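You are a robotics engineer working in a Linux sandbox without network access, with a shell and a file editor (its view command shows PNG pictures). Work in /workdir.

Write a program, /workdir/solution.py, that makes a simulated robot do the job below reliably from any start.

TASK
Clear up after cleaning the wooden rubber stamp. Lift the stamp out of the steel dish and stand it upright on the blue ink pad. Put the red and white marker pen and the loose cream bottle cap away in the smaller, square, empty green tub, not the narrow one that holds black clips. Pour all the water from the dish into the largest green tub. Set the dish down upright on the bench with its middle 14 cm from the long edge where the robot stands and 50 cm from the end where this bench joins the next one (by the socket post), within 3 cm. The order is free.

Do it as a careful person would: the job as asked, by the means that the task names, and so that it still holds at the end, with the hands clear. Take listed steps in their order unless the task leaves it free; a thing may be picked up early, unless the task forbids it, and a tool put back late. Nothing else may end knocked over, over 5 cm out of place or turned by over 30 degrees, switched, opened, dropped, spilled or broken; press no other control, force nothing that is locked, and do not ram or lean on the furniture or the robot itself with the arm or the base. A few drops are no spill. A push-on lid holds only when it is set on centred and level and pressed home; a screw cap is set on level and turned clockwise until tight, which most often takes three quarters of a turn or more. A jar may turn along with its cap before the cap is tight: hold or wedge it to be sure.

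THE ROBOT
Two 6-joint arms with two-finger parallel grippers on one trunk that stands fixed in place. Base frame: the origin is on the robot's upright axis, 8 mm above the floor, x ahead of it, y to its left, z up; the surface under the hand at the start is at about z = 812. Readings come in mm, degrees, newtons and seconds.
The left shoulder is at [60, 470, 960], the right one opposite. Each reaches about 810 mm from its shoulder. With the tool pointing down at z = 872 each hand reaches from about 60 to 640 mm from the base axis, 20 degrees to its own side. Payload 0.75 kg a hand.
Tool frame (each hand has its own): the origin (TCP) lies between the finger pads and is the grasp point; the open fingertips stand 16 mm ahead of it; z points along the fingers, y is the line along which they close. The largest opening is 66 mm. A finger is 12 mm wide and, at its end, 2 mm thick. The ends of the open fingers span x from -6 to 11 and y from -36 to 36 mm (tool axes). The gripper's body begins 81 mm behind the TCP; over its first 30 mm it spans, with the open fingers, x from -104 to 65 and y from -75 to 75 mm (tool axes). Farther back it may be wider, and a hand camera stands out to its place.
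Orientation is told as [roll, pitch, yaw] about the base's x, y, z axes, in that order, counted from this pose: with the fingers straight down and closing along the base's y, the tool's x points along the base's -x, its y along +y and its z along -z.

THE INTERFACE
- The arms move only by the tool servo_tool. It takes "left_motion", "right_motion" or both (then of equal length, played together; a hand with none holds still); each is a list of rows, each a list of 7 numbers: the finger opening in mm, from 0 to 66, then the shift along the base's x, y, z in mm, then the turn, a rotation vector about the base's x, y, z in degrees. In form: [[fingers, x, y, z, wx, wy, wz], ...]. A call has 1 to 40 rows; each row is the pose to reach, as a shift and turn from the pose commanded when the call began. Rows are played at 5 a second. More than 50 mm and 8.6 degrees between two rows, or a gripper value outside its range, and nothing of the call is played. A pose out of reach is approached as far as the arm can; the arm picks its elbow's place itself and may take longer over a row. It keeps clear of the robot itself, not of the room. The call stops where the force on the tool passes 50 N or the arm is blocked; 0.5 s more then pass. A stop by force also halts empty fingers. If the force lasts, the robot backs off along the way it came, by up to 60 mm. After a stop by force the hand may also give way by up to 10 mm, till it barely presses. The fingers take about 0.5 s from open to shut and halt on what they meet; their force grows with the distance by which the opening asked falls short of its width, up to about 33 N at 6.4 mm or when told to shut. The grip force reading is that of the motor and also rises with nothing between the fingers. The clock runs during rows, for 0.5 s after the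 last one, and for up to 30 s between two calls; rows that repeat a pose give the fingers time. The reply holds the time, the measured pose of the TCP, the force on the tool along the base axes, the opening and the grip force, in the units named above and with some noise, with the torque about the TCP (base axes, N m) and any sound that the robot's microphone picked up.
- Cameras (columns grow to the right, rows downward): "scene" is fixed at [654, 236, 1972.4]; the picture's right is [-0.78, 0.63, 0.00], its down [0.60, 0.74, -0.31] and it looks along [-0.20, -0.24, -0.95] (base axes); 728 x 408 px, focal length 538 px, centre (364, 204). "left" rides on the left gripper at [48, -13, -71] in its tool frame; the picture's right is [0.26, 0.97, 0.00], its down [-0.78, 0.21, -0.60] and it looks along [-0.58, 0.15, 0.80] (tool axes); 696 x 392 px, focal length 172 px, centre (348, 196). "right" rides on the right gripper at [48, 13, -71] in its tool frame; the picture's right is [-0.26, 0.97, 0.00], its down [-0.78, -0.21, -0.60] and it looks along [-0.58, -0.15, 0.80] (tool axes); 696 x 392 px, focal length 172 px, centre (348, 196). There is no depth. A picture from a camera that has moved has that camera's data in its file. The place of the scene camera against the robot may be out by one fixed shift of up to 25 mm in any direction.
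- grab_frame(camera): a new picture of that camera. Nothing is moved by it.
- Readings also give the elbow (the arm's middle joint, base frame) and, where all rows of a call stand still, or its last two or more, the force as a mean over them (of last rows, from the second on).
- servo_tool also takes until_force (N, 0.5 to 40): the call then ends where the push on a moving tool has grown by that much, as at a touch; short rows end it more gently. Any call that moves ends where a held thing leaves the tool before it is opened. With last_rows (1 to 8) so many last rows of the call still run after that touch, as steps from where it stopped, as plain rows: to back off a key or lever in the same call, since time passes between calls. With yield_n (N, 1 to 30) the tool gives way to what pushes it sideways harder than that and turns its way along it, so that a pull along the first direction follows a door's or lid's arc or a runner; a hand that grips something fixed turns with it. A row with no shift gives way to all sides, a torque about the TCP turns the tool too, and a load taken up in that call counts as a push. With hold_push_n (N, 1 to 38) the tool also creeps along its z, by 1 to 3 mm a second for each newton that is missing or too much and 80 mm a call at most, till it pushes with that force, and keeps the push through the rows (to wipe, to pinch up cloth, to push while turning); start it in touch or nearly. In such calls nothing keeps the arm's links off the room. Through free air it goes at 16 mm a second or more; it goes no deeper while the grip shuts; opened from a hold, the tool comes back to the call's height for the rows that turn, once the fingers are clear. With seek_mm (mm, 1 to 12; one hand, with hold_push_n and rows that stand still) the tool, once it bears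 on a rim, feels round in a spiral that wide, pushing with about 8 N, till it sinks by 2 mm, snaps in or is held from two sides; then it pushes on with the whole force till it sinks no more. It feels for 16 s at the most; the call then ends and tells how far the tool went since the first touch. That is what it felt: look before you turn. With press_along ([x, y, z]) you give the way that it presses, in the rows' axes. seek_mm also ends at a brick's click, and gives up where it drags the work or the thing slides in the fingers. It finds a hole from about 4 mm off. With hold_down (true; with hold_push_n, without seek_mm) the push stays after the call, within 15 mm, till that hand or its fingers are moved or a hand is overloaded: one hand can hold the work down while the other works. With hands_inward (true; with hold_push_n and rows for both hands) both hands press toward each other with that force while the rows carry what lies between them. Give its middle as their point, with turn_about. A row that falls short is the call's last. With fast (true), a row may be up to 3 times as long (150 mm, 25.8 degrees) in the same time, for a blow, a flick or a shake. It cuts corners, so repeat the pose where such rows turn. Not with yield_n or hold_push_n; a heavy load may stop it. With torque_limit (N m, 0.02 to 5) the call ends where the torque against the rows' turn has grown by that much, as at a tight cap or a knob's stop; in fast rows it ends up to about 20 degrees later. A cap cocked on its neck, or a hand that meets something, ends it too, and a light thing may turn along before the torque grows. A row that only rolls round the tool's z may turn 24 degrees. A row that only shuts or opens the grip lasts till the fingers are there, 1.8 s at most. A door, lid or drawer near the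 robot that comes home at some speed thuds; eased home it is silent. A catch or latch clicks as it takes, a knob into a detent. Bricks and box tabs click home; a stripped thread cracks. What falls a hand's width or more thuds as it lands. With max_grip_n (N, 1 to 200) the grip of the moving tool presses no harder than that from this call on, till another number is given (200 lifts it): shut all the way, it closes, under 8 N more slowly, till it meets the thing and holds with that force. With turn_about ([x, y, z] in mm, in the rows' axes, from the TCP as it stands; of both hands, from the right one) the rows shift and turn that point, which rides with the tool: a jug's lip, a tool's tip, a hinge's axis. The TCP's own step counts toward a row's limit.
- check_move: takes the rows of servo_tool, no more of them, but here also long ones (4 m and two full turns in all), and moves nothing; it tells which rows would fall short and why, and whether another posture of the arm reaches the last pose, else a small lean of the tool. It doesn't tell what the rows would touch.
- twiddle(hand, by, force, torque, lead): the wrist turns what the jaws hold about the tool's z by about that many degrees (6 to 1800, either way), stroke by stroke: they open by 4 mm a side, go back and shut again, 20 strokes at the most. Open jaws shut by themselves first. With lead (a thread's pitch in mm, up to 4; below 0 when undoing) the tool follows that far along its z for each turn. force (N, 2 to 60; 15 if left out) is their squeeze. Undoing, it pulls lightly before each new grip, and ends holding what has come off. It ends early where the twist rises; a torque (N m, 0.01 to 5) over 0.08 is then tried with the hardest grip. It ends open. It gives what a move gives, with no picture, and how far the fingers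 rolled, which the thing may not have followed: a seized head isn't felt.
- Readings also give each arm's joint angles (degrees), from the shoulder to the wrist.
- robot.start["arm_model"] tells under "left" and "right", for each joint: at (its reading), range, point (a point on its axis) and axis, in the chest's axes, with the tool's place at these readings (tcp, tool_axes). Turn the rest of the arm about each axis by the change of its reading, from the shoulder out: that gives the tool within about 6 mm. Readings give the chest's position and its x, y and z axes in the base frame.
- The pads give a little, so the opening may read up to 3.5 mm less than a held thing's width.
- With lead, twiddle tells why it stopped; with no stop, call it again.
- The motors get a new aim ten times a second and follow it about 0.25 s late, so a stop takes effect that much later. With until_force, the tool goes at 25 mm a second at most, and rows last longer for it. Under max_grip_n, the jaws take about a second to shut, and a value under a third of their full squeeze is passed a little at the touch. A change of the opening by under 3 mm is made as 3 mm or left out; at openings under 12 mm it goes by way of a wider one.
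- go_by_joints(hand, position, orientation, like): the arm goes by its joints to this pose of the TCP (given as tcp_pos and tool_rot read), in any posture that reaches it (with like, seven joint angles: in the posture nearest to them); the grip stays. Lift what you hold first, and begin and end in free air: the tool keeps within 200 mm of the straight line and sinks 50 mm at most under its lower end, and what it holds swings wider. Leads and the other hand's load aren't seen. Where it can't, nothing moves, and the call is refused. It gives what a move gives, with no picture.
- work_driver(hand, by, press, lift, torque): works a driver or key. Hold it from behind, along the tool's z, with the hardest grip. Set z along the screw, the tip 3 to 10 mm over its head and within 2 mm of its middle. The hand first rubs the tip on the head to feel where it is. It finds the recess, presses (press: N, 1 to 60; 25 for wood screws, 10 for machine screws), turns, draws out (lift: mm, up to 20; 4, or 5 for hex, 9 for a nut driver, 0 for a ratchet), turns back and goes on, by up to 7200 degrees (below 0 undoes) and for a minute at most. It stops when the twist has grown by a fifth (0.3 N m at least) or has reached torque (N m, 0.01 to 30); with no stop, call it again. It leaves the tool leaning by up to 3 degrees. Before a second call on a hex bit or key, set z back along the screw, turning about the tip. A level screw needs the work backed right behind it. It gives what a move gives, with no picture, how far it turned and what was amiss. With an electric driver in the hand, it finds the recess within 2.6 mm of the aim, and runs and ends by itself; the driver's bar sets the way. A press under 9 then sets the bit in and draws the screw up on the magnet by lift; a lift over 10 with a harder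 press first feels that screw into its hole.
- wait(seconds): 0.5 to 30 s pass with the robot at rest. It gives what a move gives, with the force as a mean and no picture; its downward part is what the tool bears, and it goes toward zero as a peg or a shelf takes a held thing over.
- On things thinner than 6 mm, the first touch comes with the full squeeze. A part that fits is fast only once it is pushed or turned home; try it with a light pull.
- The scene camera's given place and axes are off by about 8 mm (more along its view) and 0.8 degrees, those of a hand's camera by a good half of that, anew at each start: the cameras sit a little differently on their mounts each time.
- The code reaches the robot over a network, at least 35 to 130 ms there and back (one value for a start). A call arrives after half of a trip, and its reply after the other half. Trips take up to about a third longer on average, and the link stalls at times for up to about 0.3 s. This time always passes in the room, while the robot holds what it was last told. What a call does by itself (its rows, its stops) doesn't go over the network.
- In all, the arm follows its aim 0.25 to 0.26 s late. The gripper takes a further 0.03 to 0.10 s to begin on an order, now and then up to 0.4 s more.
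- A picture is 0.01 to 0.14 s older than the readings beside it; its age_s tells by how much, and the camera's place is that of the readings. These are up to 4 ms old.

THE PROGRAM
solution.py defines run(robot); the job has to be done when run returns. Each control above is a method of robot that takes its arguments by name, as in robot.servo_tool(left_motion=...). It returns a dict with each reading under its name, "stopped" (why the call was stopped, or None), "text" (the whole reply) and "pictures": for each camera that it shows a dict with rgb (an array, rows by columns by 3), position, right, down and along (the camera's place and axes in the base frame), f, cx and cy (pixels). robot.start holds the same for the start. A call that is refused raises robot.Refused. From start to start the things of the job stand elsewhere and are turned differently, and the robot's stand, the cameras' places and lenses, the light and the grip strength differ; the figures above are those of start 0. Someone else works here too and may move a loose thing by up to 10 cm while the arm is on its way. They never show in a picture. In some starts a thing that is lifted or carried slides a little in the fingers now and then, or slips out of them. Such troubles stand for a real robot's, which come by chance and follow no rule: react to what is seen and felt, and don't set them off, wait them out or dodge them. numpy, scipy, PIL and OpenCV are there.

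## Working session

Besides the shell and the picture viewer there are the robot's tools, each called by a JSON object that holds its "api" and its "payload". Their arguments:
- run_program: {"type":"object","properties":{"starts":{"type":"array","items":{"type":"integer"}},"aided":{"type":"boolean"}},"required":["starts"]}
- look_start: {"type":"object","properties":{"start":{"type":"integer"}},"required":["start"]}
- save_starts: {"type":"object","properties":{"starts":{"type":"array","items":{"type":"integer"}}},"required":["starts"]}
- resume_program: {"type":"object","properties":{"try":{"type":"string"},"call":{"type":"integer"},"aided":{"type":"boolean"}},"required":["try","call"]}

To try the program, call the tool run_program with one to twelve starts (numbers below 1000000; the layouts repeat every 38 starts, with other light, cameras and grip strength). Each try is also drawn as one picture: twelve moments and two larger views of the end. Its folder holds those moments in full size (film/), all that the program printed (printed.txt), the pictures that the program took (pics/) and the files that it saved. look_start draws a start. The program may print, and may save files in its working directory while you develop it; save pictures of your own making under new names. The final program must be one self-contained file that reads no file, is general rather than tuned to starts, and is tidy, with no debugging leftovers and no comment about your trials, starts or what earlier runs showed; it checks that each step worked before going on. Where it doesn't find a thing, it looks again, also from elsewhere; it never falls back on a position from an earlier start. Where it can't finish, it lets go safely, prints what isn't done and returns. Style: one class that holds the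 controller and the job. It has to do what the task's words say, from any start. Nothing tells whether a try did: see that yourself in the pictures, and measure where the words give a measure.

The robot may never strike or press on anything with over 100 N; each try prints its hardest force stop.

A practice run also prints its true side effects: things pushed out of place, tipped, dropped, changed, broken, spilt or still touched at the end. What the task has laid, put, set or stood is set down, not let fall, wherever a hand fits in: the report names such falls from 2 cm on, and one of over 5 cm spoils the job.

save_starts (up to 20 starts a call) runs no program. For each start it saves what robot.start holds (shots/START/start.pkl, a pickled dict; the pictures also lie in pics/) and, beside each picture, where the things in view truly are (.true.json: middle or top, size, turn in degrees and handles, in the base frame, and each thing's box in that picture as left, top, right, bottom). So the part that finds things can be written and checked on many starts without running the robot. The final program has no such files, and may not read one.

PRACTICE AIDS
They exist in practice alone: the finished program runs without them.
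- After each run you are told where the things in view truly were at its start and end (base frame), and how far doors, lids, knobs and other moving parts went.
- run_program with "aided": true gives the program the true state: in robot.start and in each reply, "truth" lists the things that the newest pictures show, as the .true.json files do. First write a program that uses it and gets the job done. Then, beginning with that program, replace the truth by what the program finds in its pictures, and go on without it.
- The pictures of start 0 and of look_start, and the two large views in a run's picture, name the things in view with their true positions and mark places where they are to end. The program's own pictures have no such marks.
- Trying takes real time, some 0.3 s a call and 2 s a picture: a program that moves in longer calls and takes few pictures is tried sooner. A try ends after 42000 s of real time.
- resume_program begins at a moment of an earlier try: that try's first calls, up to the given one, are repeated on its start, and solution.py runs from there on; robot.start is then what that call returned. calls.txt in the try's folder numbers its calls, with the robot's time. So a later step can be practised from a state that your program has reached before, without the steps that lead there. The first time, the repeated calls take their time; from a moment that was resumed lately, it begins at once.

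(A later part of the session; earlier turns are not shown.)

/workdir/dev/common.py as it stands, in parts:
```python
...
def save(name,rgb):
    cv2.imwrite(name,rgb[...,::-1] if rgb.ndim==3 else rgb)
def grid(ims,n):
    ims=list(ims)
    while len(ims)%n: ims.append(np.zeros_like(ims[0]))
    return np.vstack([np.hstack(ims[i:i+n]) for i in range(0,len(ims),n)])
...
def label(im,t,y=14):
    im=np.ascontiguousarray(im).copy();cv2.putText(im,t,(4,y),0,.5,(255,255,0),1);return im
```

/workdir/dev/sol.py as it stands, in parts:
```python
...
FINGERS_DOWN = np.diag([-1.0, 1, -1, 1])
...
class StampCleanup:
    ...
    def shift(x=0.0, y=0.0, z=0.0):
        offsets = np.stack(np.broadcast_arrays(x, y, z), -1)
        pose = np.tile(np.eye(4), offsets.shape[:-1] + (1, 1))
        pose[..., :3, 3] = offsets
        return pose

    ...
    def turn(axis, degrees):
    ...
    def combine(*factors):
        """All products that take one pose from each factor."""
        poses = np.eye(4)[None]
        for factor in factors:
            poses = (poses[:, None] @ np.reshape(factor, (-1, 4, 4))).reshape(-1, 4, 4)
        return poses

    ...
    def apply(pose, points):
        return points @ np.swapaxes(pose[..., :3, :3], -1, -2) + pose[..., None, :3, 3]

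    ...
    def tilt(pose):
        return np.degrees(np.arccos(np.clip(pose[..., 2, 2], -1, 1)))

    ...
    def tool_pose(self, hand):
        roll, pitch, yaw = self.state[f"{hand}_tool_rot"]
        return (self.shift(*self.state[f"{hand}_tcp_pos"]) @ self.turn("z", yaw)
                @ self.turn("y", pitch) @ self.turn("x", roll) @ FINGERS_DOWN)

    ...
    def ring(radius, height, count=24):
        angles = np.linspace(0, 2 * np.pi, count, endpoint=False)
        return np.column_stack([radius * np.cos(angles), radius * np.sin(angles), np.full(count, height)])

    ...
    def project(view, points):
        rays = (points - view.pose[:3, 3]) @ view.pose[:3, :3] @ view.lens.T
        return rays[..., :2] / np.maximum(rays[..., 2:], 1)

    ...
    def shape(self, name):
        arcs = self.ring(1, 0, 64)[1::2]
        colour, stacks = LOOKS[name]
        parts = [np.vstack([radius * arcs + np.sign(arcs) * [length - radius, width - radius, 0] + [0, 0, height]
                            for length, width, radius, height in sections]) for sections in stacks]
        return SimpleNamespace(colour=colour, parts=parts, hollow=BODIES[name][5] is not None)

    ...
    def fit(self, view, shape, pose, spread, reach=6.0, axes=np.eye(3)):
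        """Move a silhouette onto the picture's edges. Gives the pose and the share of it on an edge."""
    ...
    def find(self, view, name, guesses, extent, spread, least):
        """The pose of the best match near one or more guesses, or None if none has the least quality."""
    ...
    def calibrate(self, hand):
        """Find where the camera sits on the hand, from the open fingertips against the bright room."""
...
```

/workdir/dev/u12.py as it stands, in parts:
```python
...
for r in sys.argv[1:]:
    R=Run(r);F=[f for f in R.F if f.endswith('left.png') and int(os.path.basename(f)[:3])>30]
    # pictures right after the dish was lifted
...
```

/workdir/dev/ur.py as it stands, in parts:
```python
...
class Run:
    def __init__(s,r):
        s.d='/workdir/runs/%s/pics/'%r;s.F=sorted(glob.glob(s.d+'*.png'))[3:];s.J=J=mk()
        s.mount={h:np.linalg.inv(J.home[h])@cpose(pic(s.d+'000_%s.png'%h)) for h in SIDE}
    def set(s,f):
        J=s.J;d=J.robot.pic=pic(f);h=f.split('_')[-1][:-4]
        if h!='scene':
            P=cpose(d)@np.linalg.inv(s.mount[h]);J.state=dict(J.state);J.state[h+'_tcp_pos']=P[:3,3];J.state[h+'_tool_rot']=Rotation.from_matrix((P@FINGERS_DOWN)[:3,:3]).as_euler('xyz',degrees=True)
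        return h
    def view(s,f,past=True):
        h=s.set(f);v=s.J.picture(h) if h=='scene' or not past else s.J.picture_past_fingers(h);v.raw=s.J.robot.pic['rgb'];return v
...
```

View /workdir/tmp/a.png

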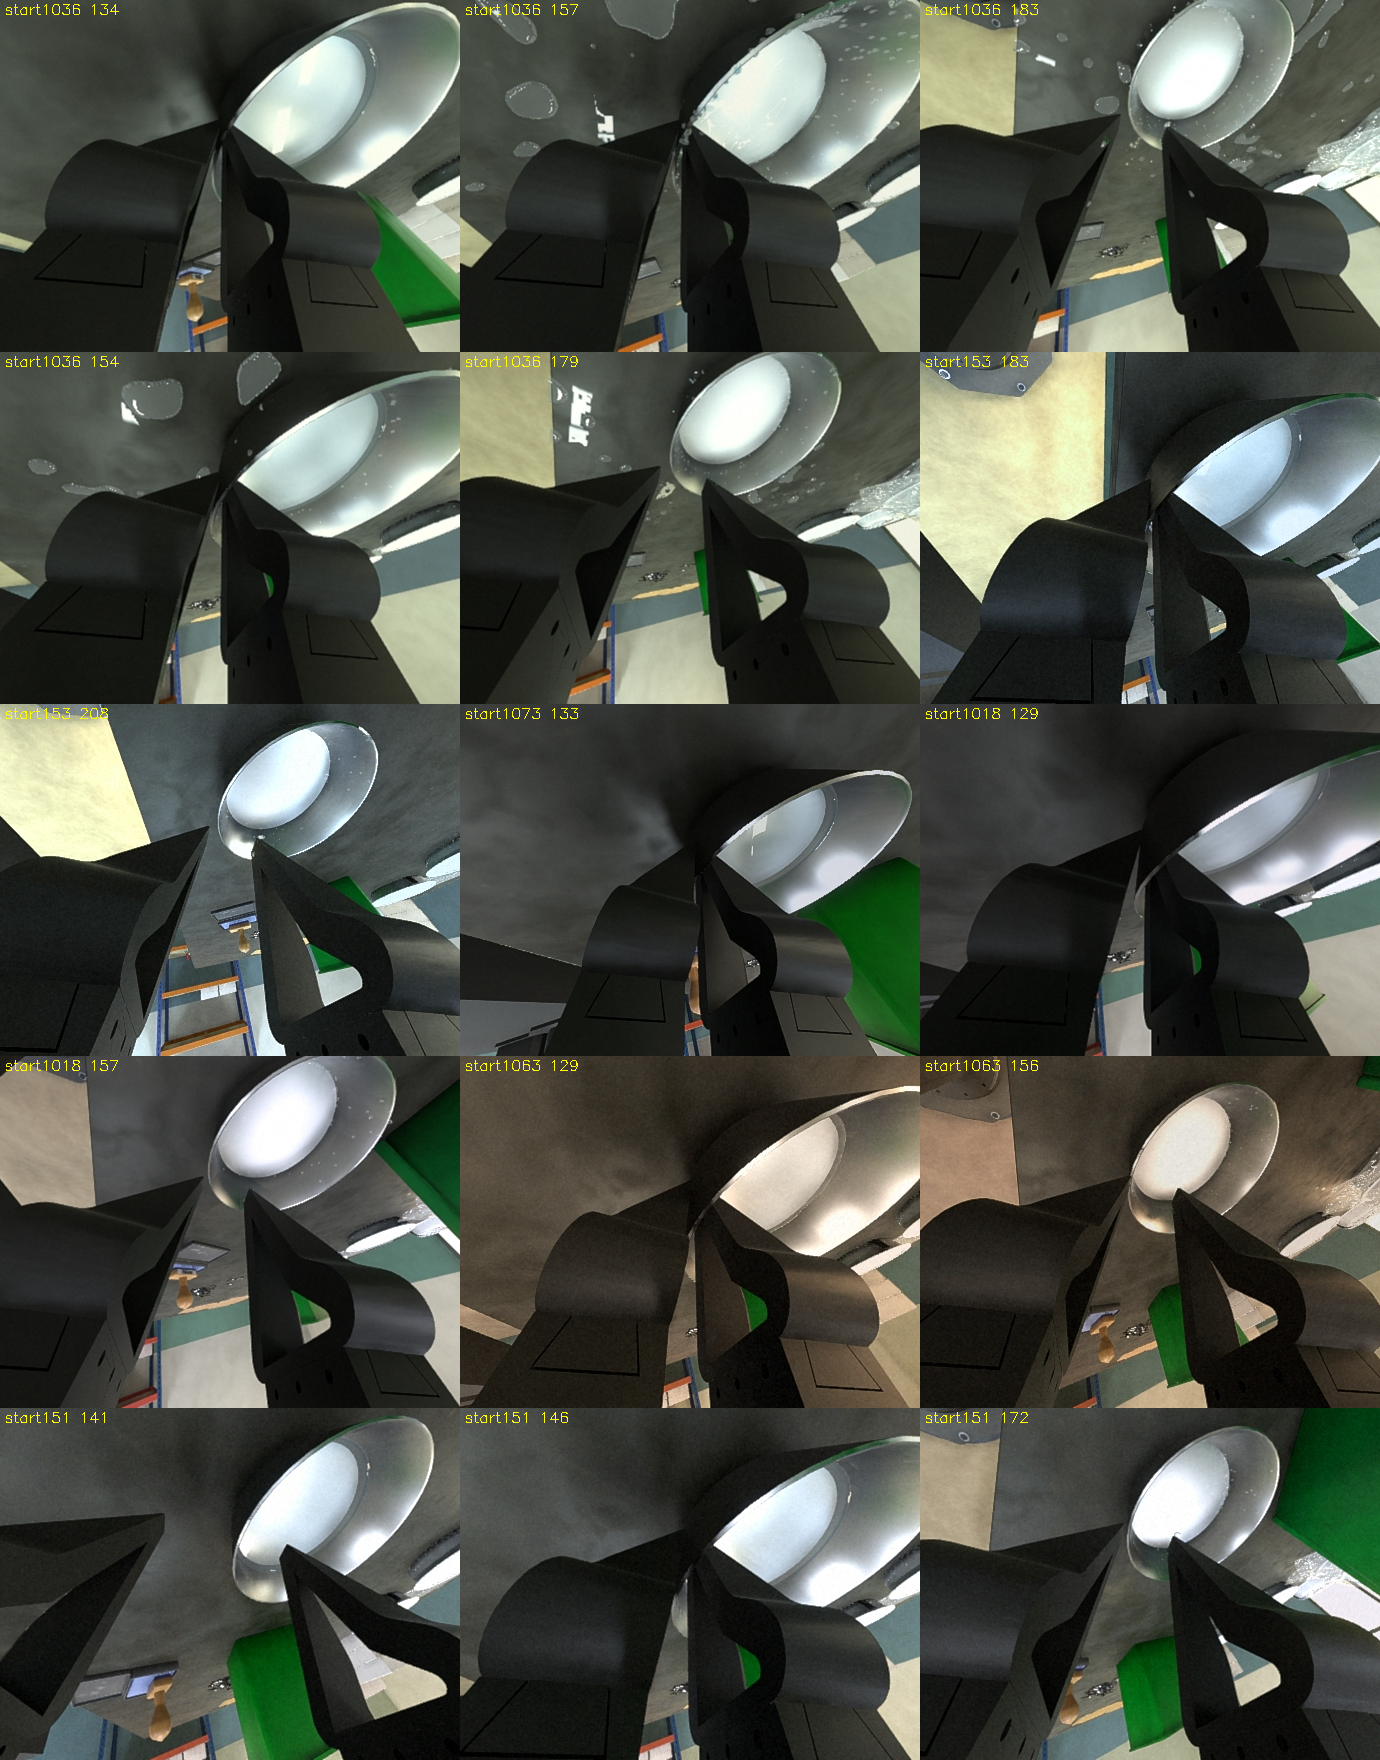

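```bash
cd /workdir/dev; cat src/5track.py; sed -n 1,215p src/4vision.py
```

```text
    # ------------------------------------------------------- keeping track

    def free_hands(self):
        return [hand for hand in SIDE if not self.held[hand]]

    def at_rest(self):
        carried = [load.name for load in self.held.values() if load]
        return [name for name in self.things if name not in carried]

    def mapped(self):
        return [name for name in self.at_rest() if name not in self.lost]

    def look_around(self):
        """Views from the scene camera and from the free hands' lookouts, which vary from time to time."""
        offset = self.ring(25 * min(self.searches, 1), 0, 3)[self.searches % 3]
        self.searches += 1
        views = []
        for hand in self.free_hands():
            self.opening[hand] = WIDE_OPEN
            if hand not in self.hand_camera:
                self.travel(hand, self.shift(480, SHOULDER[hand][1], 1290) @ self.turn("y", -75) @ FINGERS_DOWN)
                self.calibrate(hand)
            for *place, lean, yaw in LOOKOUTS[hand]:
                tilted = self.turn("y", -lean) @ self.turn("z", yaw) @ FINGERS_DOWN
                self.travel(hand, self.moved(tilted, place + offset))
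                views.append(self.picture_past_fingers(hand))
            self.park(hand)
            views.append(self.picture_past_fingers(hand))
        return [self.picture("scene")] + views

    def map_bench(self):
        """Find all things and the corner from which the dish's place is measured."""
        all_views = []
        for _ in range(3):
            views = self.look_around()
            for name in SURE:
                self.discover(views[:1], name, FAIR)
            views = self.register(views)
            for name in SURE:
                if name not in self.things:
                    self.discover(views, name)
            all_views += views
            edge = self.find_edge(views)
            self.corner = None if edge is None else self.find_seam(all_views, edge)
            if self.corner is not None:
                return
        raise RuntimeError("the bench's corner is not found")

    def survey(self):
        """Follow the things in a new scene picture. Gives those that are seen and those that have moved."""
        view, seen, moved = self.picture("scene"), set(), set()
        for name in self.at_rest():
            if name in self.lost:
                moved |= {name} if self.discover([view], name) else set()
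                continue
            known = self.things[name]
            support = self.fit(view, self.shape(name), known, "level", 4)[1]
            least, trace = (0.42, 0.2) if name in TUBS else (SURE[name], 0.7 * SURE[name])
            pose = self.find(view, name, known, 130, "level", max(least, support + 0.15)) if support < 0.75 else None
            if pose is not None or support > trace:
                seen.add(name)
            if pose is not None and self.ground_distance(pose, known) > 15:
                self.things[name] = self.grounded(view, name, pose)
                moved.add(name)
        return SimpleNamespace(seen=seen | moved, moved=moved)

    def locate(self, *names):
        """Make sure where things are: by the scene camera, then with the hands parked, then from their lookouts."""
        missing = set(names) - self.survey().seen
        if missing:
            for hand in self.free_hands():
                self.park(hand)
            missing -= self.survey().seen
        self.lost |= missing
        views = self.register(self.look_around()) if missing else []
        for name in missing:
            if not self.discover(views, name):
                raise RuntimeError(f"the {name} is not found")

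    def check_in_place(self, name):
        known = self.things[name]
        self.locate(name)
        if self.ground_distance(known, self.things[name]) > 15:
            raise RuntimeError(f"the {name} has moved")

    def look(self, hand, name, guess):
        """A thing's pose as the hand's camera sees it, which shares the error of the arm's readings."""
        view = self.picture(hand)
        stances = self.shift(*self.middle(name, guess)[:2], self.bench_height) @ self.stances(name)
        guesses = self.combine(self.shift(z=[0, -9, 9]), [guess, *stances[stances[:, 2, :3] @ guess[2, :3] < 0.95]])
        for extent in (45, 130):
            pose = self.find(view, name, guesses, extent, "near", 0.55)
            if pose is not None:
                if self.ground_distance(pose, guess) > 35 or self.separation(pose, guess) > 100:
                    self.things[name] = self.grounded(view, name, pose)
                    return None
                return pose
        self.lost.add(name)
        raise RuntimeError(f"the {hand} hand does not see the {name}")

    def align_map(self, name, seen):
        """Shift all that is known toward a close look at one thing, which is the surest measure."""
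        change = self.shift(*0.7 * np.clip(self.middle(name, seen) - self.middle(name, self.things[name]), -18, 18))
        self.things = {name: change @ pose for name, pose in self.things.items()}
        self.scene_error = change @ self.scene_error
        self.bench_height += change[2, 3]
        if self.corner is not None:
            self.corner = change @ self.corner

    def look_at_load(self, hand):
        """Measure anew how the load sits in the fingers; a pen, seen along its length, tells too little."""
        load, tool = self.held[hand], self.tool_pose(hand)
        if load.name != "pen":
            starts = tool @ self.turn("y", [0, -25, 25]) @ load.in_hand
            pose = self.confirm(self.picture(hand), load.name, starts, "gripped", 0.42, tool[:3, :3])
            load.in_hand = load.in_hand if pose is None else np.linalg.inv(tool) @ pose

    # -------------------------------------------------------------- vision

    def picture(self, camera):
        """A new picture as colour maps, scaled so that a clear edge is a step of 1 or more."""
        data = self.robot.grab_frame(camera=camera)["pictures"][camera]
        pose = np.eye(4)
        pose[:3] = np.column_stack([data[key] for key in ("right", "down", "along", "position")])
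        lens = np.array([[data["f"], 0, data["cx"] - 0.5], [0, data["f"], data["cy"] - 0.5], [0, 0, 1]])
        rgb = np.asarray(data["rgb"], np.float32) + 1
        cast = np.median((rgb / rgb.mean(2, keepdims=True))[::4, ::4], axis=(0, 1))
        red, green, blue = cv2.split(rgb / cast)
        colours = {
            "pale": np.minimum(np.minimum(red, green), blue) / 30,
            "red or white": np.maximum(red, 2 * (red - green)).clip(0, 190) / 40,
            "red": (red - 2 * green + blue) / 45,
            "wood": np.minimum(red - green, green - blue).clip(0) / 12,
            "blue": (blue - np.maximum(red, green)).clip(0) / 25,
            "green": np.minimum(green, 7 * (0.92 * green - np.maximum(red, blue))).clip(0) / 22,
        }
        pose = self.scene_error @ pose if camera == "scene" else pose @ self.mount_error[camera]
        return SimpleNamespace(camera=camera, pose=pose, lens=lens, rgb=rgb, colours=colours)

    def picture_past_fingers(self, hand):
        """A picture from a hand with its open fingers blanked out."""
        view = self.picture(hand)
        fingers = np.split(self.apply(self.tool_pose(hand), self.finger_points(WIDE_OPEN)), 2)
        view.rgb[ndimage.maximum_filter(self.silhouette(view, fingers), 35) > 0] = np.nan
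        return view

    def silhouette(self, view, solids):
        """An image that is 1 where a view shows one of some convex solids."""
        image = np.zeros(view.rgb.shape[:2], np.float32)
        for points in solids:
            cv2.fillConvexPoly(image, cv2.convexHull(self.project(view, points).astype(np.int32)), 1)
        return image

    @staticmethod
    def project(view, points):
        rays = (points - view.pose[:3, 3]) @ view.pose[:3, :3] @ view.lens.T
        return rays[..., :2] / np.maximum(rays[..., 2:], 1)

    def sample(self, view, image, points):
        """An image's values at a table of points in space; not a number outside the picture."""
        return cv2.remap(image, self.project(view, points).astype(np.float32), None, cv2.INTER_LINEAR,
                         borderValue=(np.nan,) * 3)

    @staticmethod
    def pixel_size(view, pose):
        return max((pose[:3, 3] - view.pose[:3, 3]) @ view.pose[:3, 2], 60) / view.lens[0, 0]

    def shape(self, name):
        arcs = self.ring(1, 0, 64)[1::2]
        colour, stacks = LOOKS[name]
        parts = [np.vstack([radius * arcs + np.sign(arcs) * [length - radius, width - radius, 0] + [0, 0, height]
                            for length, width, radius, height in sections]) for sections in stacks]
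        return SimpleNamespace(colour=colour, parts=parts, hollow=BODIES[name][5] is not None)

    def middle(self, name, pose):
        """The middle of what the cameras see of a thing."""
        return np.mean([self.apply(pose, part).mean(0) for part in self.shape(name).parts], 0)

    def outline(self, view, shape, pose, count):
        """Points spread along a shape's silhouette, and their outward directions.

        The further parts of a hollow shape show only through the first, its mouth.
        """
        hulls = []
        for part in shape.parts:
            corners = self.apply(pose, part)
            order = cv2.convexHull(self.project(view, corners).astype(np.float32), returnPoints=False)
            hulls.append(corners[order[:, 0]])
        starts = np.vstack(hulls)
        sides = np.vstack([np.roll(hull, -1, 0) for hull in hulls]) - starts
        along = np.r_[0, np.cumsum(np.linalg.norm(sides, axis=1))]
        places = np.interp((np.arange(count) + 0.5) / count * along[-1], along, np.arange(len(along)))
        index = np.minimum(places.astype(int), len(sides) - 1)
        points = starts[index] + (places - index)[:, None] * sides[index]
        rays = points - view.pose[:3, 3]
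        outward = np.cross(sides[index], rays)
        outward /= np.linalg.norm(outward, axis=1, keepdims=True) + 1e-9
        mouth = index < len(hulls[0])
        shown = mouth | (not shape.hollow) | (rays @ outward[mouth].T < -2).all(1)
        return points[shown], outward[shown]

    def fit(self, view, shape, pose, spread, reach=6.0, axes=np.eye(3)):
        """Move a silhouette onto the picture's edges. Gives the pose and the share of it on an edge."""
        image, pixel = view.colours[shape.colour], self.pixel_size(view, pose)
        noise = 0.4 + 0.45 * pixel
        stiffness = 1 / np.square(SPREADS[spread] * np.repeat([1, np.pi / 180], 3))
        total = np.zeros(6)
        for shrink in (1, 0.7, 0.45, 0.25, 0.1, 0):
            points, outward = self.outline(view, shape, pose, 96)
            window = shrink * reach + 3 * noise
            offsets = np.arange(-window - 2 * pixel, window + 2 * pixel, pixel / 4)
            profiles = self.sample(view, image, points[:, None] + offsets[:, None] * outward[:, None])
            drop = -12 * np.nan_to_num(ndimage.gaussian_filter1d(profiles, 2.5, order=1))
            peaks = (drop == ndimage.maximum_filter1d(drop, 5)) & (drop > 0.45) & (np.abs(offsets) < window)
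            misses = offsets[(peaks * (3 + np.minimum(drop, 1.5) - np.abs(offsets) / window)).argmax(1)]
            middle = points.mean(0)
            slopes = np.hstack([outward @ axes, np.cross(points - middle, outward) @ axes])
            step = np.zeros(6)
            for scale in (window, window / 2, window / 3, window / 3):
                weights = peaks.any(1) / (1 + ((misses - slopes @ step) / scale) ** 2) ** 2 / (1.5 * noise) ** 2
                step = np.linalg.solve(slopes.T * weights @ slopes + np.diag(stiffness),
                                       slopes.T * weights @ misses - stiffness * total)
            total += step
            pose = self.nudged(pose, axes @ step[:3], axes @ np.degrees(step[3:]), middle)
        return pose, np.mean(peaks.any(1) * np.exp(-((misses - slopes @ step) / (2 * noise)) ** 2))

    def nudged(self, pose, offset, rotation, pivot):
        change = self.shift(*(pivot + offset))
        change[:3, :3] = Rotation.from_rotvec(rotation, degrees=True).as_matrix()
        return change @ self.moved(pose, -pivot)

    def scan(self, view, name, guess, extent):
        """Try a thing's silhouette at every place and turn within extent (x, y) of a guess.

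        Gives the best few poses, each with how well it stands out from its surroundings.
        """
        shape, pixel, pitch = self.shape(name), self.pixel_size(view, guess), 4
        brush = cv2.getStructuringElement(cv2.MORPH_ELLIPSE, (2 * round(2.5 / pixel) + 1,) * 2)
        image = cv2.dilate(view.colours[shape.colour], brush)
        rows, columns = np.indices(image.shape)
        climb = view.pose[2, :3] @ np.linalg.inv(view.lens)
        image[climb[0] * columns + climb[1] * rows + climb[2] > -0.05] = np.nan
        size = tuple(2 * int(reach / pitch) + 1 for reach in extent)
        first = -pitch * np.array([size[0] // 2, size[1] // 2, 0])

        def level_grid(point):
            grid = np.column_stack([(pitch, 0, 0), (0, pitch, 0), point + first - view.pose[:3, 3]])
            return cv2.warpPerspective(image, view.lens @ view.pose[:3, :3].T @ grid, size, borderValue=np.nan,
                                       flags=cv2.WARP_INVERSE_MAP | cv2.INTER_NEAREST)

        length, width, radius = BODIES[name][:3]
        upright = self.tilt(guess) < 20
        yaws = np.arange(-90, 90 if upright else 270, np.degrees(8 / np.hypot(length, width)))
        yaws = [0] if upright and radius == length else yaws
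        poses = self.shift(*guess[:3, 3]) @ self.turn("z", yaws) @ self.moved(guess, -guess[:3, 3])
        scores = np.zeros((len(poses), size[1], size[0]), np.float32)
        for pose, score in zip(poses, scores):
            points, directions = self.outline(view, shape, pose, 40)
            for point, outward in zip(points, directions):
                contrast = level_grid(point - 2 * outward) - level_grid(point + (5 + pixel) * outward)
                score += cv2.patchNaNs(contrast, 0).clip(-0.5, 1) / len(points)
        best = scores.max(0)
        peaks = np.argwhere((best == ndimage.maximum_filter(best, 7)) & (best > 0.2))
        peaks = sorted(map(tuple, peaks), key=best.__getitem__, reverse=True)[:6]
        return [(self.moved(poses[scores[:, y, x].argmax()], first + [pitch * x, pitch * y, 0]), best[y, x])
                for y, x in peaks]

    def plausible(self, view, name, pose):
        """Whether a match is seen from above and clear of the tubs.

        Besides, a pen has a red end, a cap has a bright rim, and the stamp's knob is not within the dish's wall.
        """
        middle = self.shift(*self.middle(name, pose))
        if view.pose[2, 3] - middle[2, 3] < 0.45 * (self.ground_distance(view.pose, middle) - 100):
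            return False
        for tub in TUBS & set(self.things) - {name}:
            if self.ground_distance(middle, self.things[tub]) < BODIES[tub][1] + 0.6 * BODIES[name][1]:
                return False
        if name == "pen":
            ends = self.apply(pose, np.array([[(x, 0, 9) for x in (-62, -45, 45, 62)]]))
            return (self.sample(view, view.colours["red"], ends) > 1).any()
        if name == "cap":
            rim = self.apply(middle, self.ring(15.5 if self.tilt(pose) < 20 else 6, 10)[None])
            return (self.sample(view, view.colours["pale"], rim) > 3.9).mean() > 0.7
        if name == "stamp" and "dish" in self.things:
            knob = self.apply(self.grounded(view, name, pose), self.ring(0, KNOB_HEIGHT, 1))
            return self.distance_to_thing("dish", knob)[0] > 8
        return True

    def find(self, view, name, guesses, extent, spread, least):
        """The pose of the best match near one or more guesses, or None if none has the least quality."""
        best = None
        for guess in np.reshape(guesses, (-1, 4, 4)):
            for start, contrast in self.scan(view, name, guess, np.broadcast_to(extent, 2)):
                pose, support = self.fit(view, self.shape(name), start, spread)
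                if (support + contrast) / 2 > least and self.plausible(view, name, pose):
                    best, least = pose, (support + contrast) / 2
        return best

    def confirm(self, view, name, starts, spread, least, axes=np.eye(3)):
        """The best fit of a partly hidden thing from some starts, of which the first is the likeliest, or None."""
        poses, supports = zip(*(self.fit(view, self.shape(name), start, spread, 10, axes) for start in starts))
        best = np.argmax(supports + 0.1 * np.eye(len(starts))[0])
        return poses[best] if supports[best] > least else None

    def calibrate(self, hand):
        """Find where the camera sits on the hand, from the open fingertips against the bright room."""
        view, tool = self.picture(hand), self.tool_pose(hand)
        grey = cv2.morphologyEx(view.rgb.mean(2), cv2.MORPH_CLOSE, np.ones((5, 5)))
        view.colours["dark"] = -grey.clip(70, 150) / 40
        shape = SimpleNamespace(colour="dark", parts=[FINGERTIP, FINGERTIP * [1, -1, 1]], hollow=False)
        fingers, support = self.fit(view, shape, tool, "mount", 12)
        mount = np.linalg.inv(fingers if support > 0.4 else tool) @ view.pose
        self.mount_error[hand] = self.mount_error[hand] @ np.linalg.inv(view.pose) @ tool @ mount
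        self.hand_camera[hand] = SimpleNamespace(pose=mount, lens=view.lens, rgb=view.rgb)

    def sightings(self, view, names):
        """The middles of those things that a view from afar shows clearly."""
        poses = {name: self.find(view, name, self.things[name], 85, "far", 0.68) for name in names}
        return {name: self.middle(name, pose) for name, pose in poses.items() if pose is not None}

    def register(self, views):
        """Place the cameras, the bench top and the things so that all views agree; give the views placed.

        The scene camera knows well where it points and a hand's camera where it is;
        the things that they see in common carry each one's knowledge to the other.
        Once the bench's corner is measured, the scene camera and the bench top stay as they are.
        """
        names = self.mapped()
        sightings = [self.sightings(view, names) for view in views]
        views = [view for view, seen in zip(views, sightings) if len(seen) > 1]
```

```bash
cd /workdir/dev; cat > u13.py <<'E'
"""dish grip depth in unaided runs"""
from ur import *
inv=np.linalg.inv
ims=[]
for r in [r for r in sorted(os.listdir('/workdir/runs')) if r[:3] in sys.argv[1:]]:
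    R=Run(r);J=R.J
    J.mount_error[R.set(R.F[0])]=np.eye(4);J.calibrate('left')
    F=[f for f in R.F if int(os.path.basename(f)[:3])>60]
    num=lambda f:int(os.path.basename(f)[:3])
    for a0,a,b in zip(F,F[1:],F[2:]):
        if not(a.endswith('left.png') and b.endswith('left.png') and a0.endswith('left.png')): continue
        # close look
        res=[]
        for f,d in((a0,60),(a,32)):
            v=R.view(f,False);T=J.tool_pose('left');c=T[:3,3]+d*T[:3,2];y=T[:3,1]*[1,1,0];y/=np.linalg.norm(y);y*=np.sign(T[2,1])
            g=J.shift(*(c+62*y-[0,0,32]))
            p=J.find(v,'dish',J.combine(J.shift(z=[0,-9,9]),[g]),45,'near',.5)
            res.append((p,T))
        if res[1][0] is None or res[0][0] is None: continue
        p,T=res[1]
        v=R.view(b,False);B=J.tool_pose('left');s=np.sign(B[2,1])
        best=None
        for h in(26,32,38,44,50):
          for lean in(-20,0,20):
            G=J.shift(62.5+(h-32)*.32,0,h)@J.turn('y',18)@J.turn('z',90*s)@J.turn('y',lean)@FINGERS_DOWN
            q,su=J.fit(v,J.shape('dish'),B@inv(G),'gripped',10,B[:3,:3])
            if best is None or su>best[0]: best=(su,q)
        su,q=best;G=inv(q)@B
        rim=J.apply(inv(G),J.ring(66,43,720));k=np.hypot(rim[:,0],rim[:,1]).argmin()
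        print(r,num(b),'z far %.0f near %.0f tilt %.1f | look tcp %s| su %.2f depth %.0f tilt %.1f  lift %.0f'%(res[0][0][2,3],p[2,3],J.tilt(p),(inv(p)@T)[2,3].round(),su,16-rim[k,2],J.tilt(q),B[2,3]-p[2,3]),(inv(R.mount['left'])@J.hand_camera['left'].pose)[:3,3].round(1),flush=True)
        im=v.raw.copy()
        for part in J.shape('dish').parts: cv2.polylines(im,[J.project(v,J.apply(q,part)).astype(np.int32)],True,(255,0,0))
        ims.append(label(im[20:260,300:620].copy(),r+' %d'%num(b)))
save('/workdir/tmp/a.png',grid(ims,5))
E
timeout 570 python3 u13.py 019 024 025
```

```text
019_start137 129 z far 828 near 828 tilt 2.9 | look tcp 60.0| su 0.51 depth 39 tilt 3.2  lift 26 [3.1 4.7 5.5]
019_start138 137 z far 815 near 815 tilt 2.3 | look tcp 56.0| su 0.56 depth 27 tilt 1.5  lift 50 [ 1.5 -0.  -2.8]
019_start140 129 z far 827 near 828 tilt 3.6 | look tcp 61.0| su 0.56 depth 30 tilt 4.1  lift 38 [ 1.1  2.6 -3.7]
019_start142 136 z far 826 near 828 tilt 2.4 | look tcp 59.0| su 0.51 depth 27 tilt 5.3  lift 47 [-3.6 -1.5  1. ]
019_start143 186 z far 821 near 820 tilt 3.7 | look tcp 61.0| su 0.54 depth 28 tilt 4.1  lift 38 [7.7 1.  1.3]
019_start144 137 z far 814 near 815 tilt 0.9 | look tcp 62.0| su 0.57 depth 28 tilt 2.2  lift 41 [ 0.   5.1 -0.6]
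019_start145 136 z far 811 near 810 tilt 0.3 | look tcp 57.0| su 0.57 depth 21 tilt 2.4  lift 56 [-1.6 -0.5 -2.4]
019_start146 132 z far 822 near 821 tilt 4.1 | look tcp 61.0| su 0.53 depth 28 tilt 3.1  lift 35 [0.2 0.1 0.7]
019_start147 155 z far 829 near 829 tilt 1.6 | look tcp 57.0| su 0.55 depth 29 tilt 2.2  lift 53 [ 3.3  2.7 -6.6]
019_start148 146 z far 824 near 825 tilt 2.6 | look tcp 60.0| su 0.46 depth 27 tilt 3.0  lift 54 [-0.5  3.3  4.3]
019_start149 137 z far 828 near 830 tilt 3.1 | look tcp 59.0| su 0.56 depth 23 tilt 5.1  lift 35 [ 0.8  0.3 -4.3]
019_start150 134 z far 824 near 822 tilt 1.6 | look tcp 59.0| su 0.41 depth 24 tilt 6.1  lift 42 [-5.2  2.9  8.5]
024_start1018 129 z far 810 near 811 tilt 1.9 | look tcp 62.0| su 0.57 depth 32 tilt 2.2  lift 39 [ 4.8 -3.3  7.9]
024_start1036 132 z far 808 near 808 tilt 0.3 | look tcp 63.0| su 0.54 depth 30 tilt 1.0  lift 39 [ 4.2  2.3 -0.4]
024_start1036 154 z far 809 near 809 tilt 1.3 | look tcp 61.0| su 0.56 depth 23 tilt 2.2  lift 44 [ 4.2  2.3 -0.4]
024_start1063 129 z far 812 near 815 tilt 5.8 | look tcp 56.0| su 0.55 depth 34 tilt 6.7  lift 51 [-1.  -1.   0.2]
024_start151 146 z far 811 near 813 tilt 6.2 | look tcp 54.0| su 0.56 depth 35 tilt 6.0  lift 51 [2.2 0.5 5.1]
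024_start152 168 z far 821 near 821 tilt 3.1 | look tcp 62.0| su 0.51 depth 24 tilt 2.7  lift 33 [ 0.1 -1.1 -3. ]
024_start153 184 z far 832 near 831 tilt 4.3 | look tcp 60.0| su 0.52 depth 33 tilt 8.4  lift 33 [-1.2 -2.8  2.4]
024_start154 134 z far 808 near 808 tilt 2.7 | look tcp 62.0| su 0.59 depth 26 tilt 4.9  lift 45 [ 5.3  4.2 -8.4]
024_start155 135 z far 812 near 812 tilt 1.1 | look tcp 61.0| su 0.50 depth 24 tilt 0.5  lift 42 [3.6 3.4 5.9]
024_start156 137 z far 810 near 810 tilt 1.8 | look tcp 61.0| su 0.51 depth 28 tilt 2.3  lift 38 [ 1.8  3.7 -3.4]
024_start158 141 z far 828 near 827 tilt 1.6 | look tcp 49.0| su 0.51 depth 34 tilt 0.2  lift 32 [ 2.3 -3.6  0.8]
024_start160 136 z far 813 near 814 tilt 0.8 | look tcp 63.0| su 0.56 depth 28 tilt 1.1  lift 42 [ 2.7 -5.5 14.6]
025_start1036 134 z far 808 near 808 tilt 0.8 | look tcp 63.0| su 0.54 depth 24 tilt 1.4  lift 43 [ 4.2  2.3 -0.4]
025_start1036 157 z far 810 near 810 tilt 1.6 | look tcp 63.0| su 0.61 depth 28 tilt 1.3  lift 45 [ 4.2  2.3 -0.4]
025_start1073 133 z far 814 near 821 tilt 6.4 | look tcp 58.0| su 0.50 depth 26 tilt 6.3  lift 34 [-3.1 -7.6 -6.4]
025_start153 183 z far 832 near 831 tilt 3.4 | look tcp 62.0| su 0.55 depth 26 tilt 5.6  lift 41 [-1.2 -2.8  2.4]
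```

```bash
cd /workdir; cmp solution.py tmp/final_v3.py
```

```text
(no output)
```

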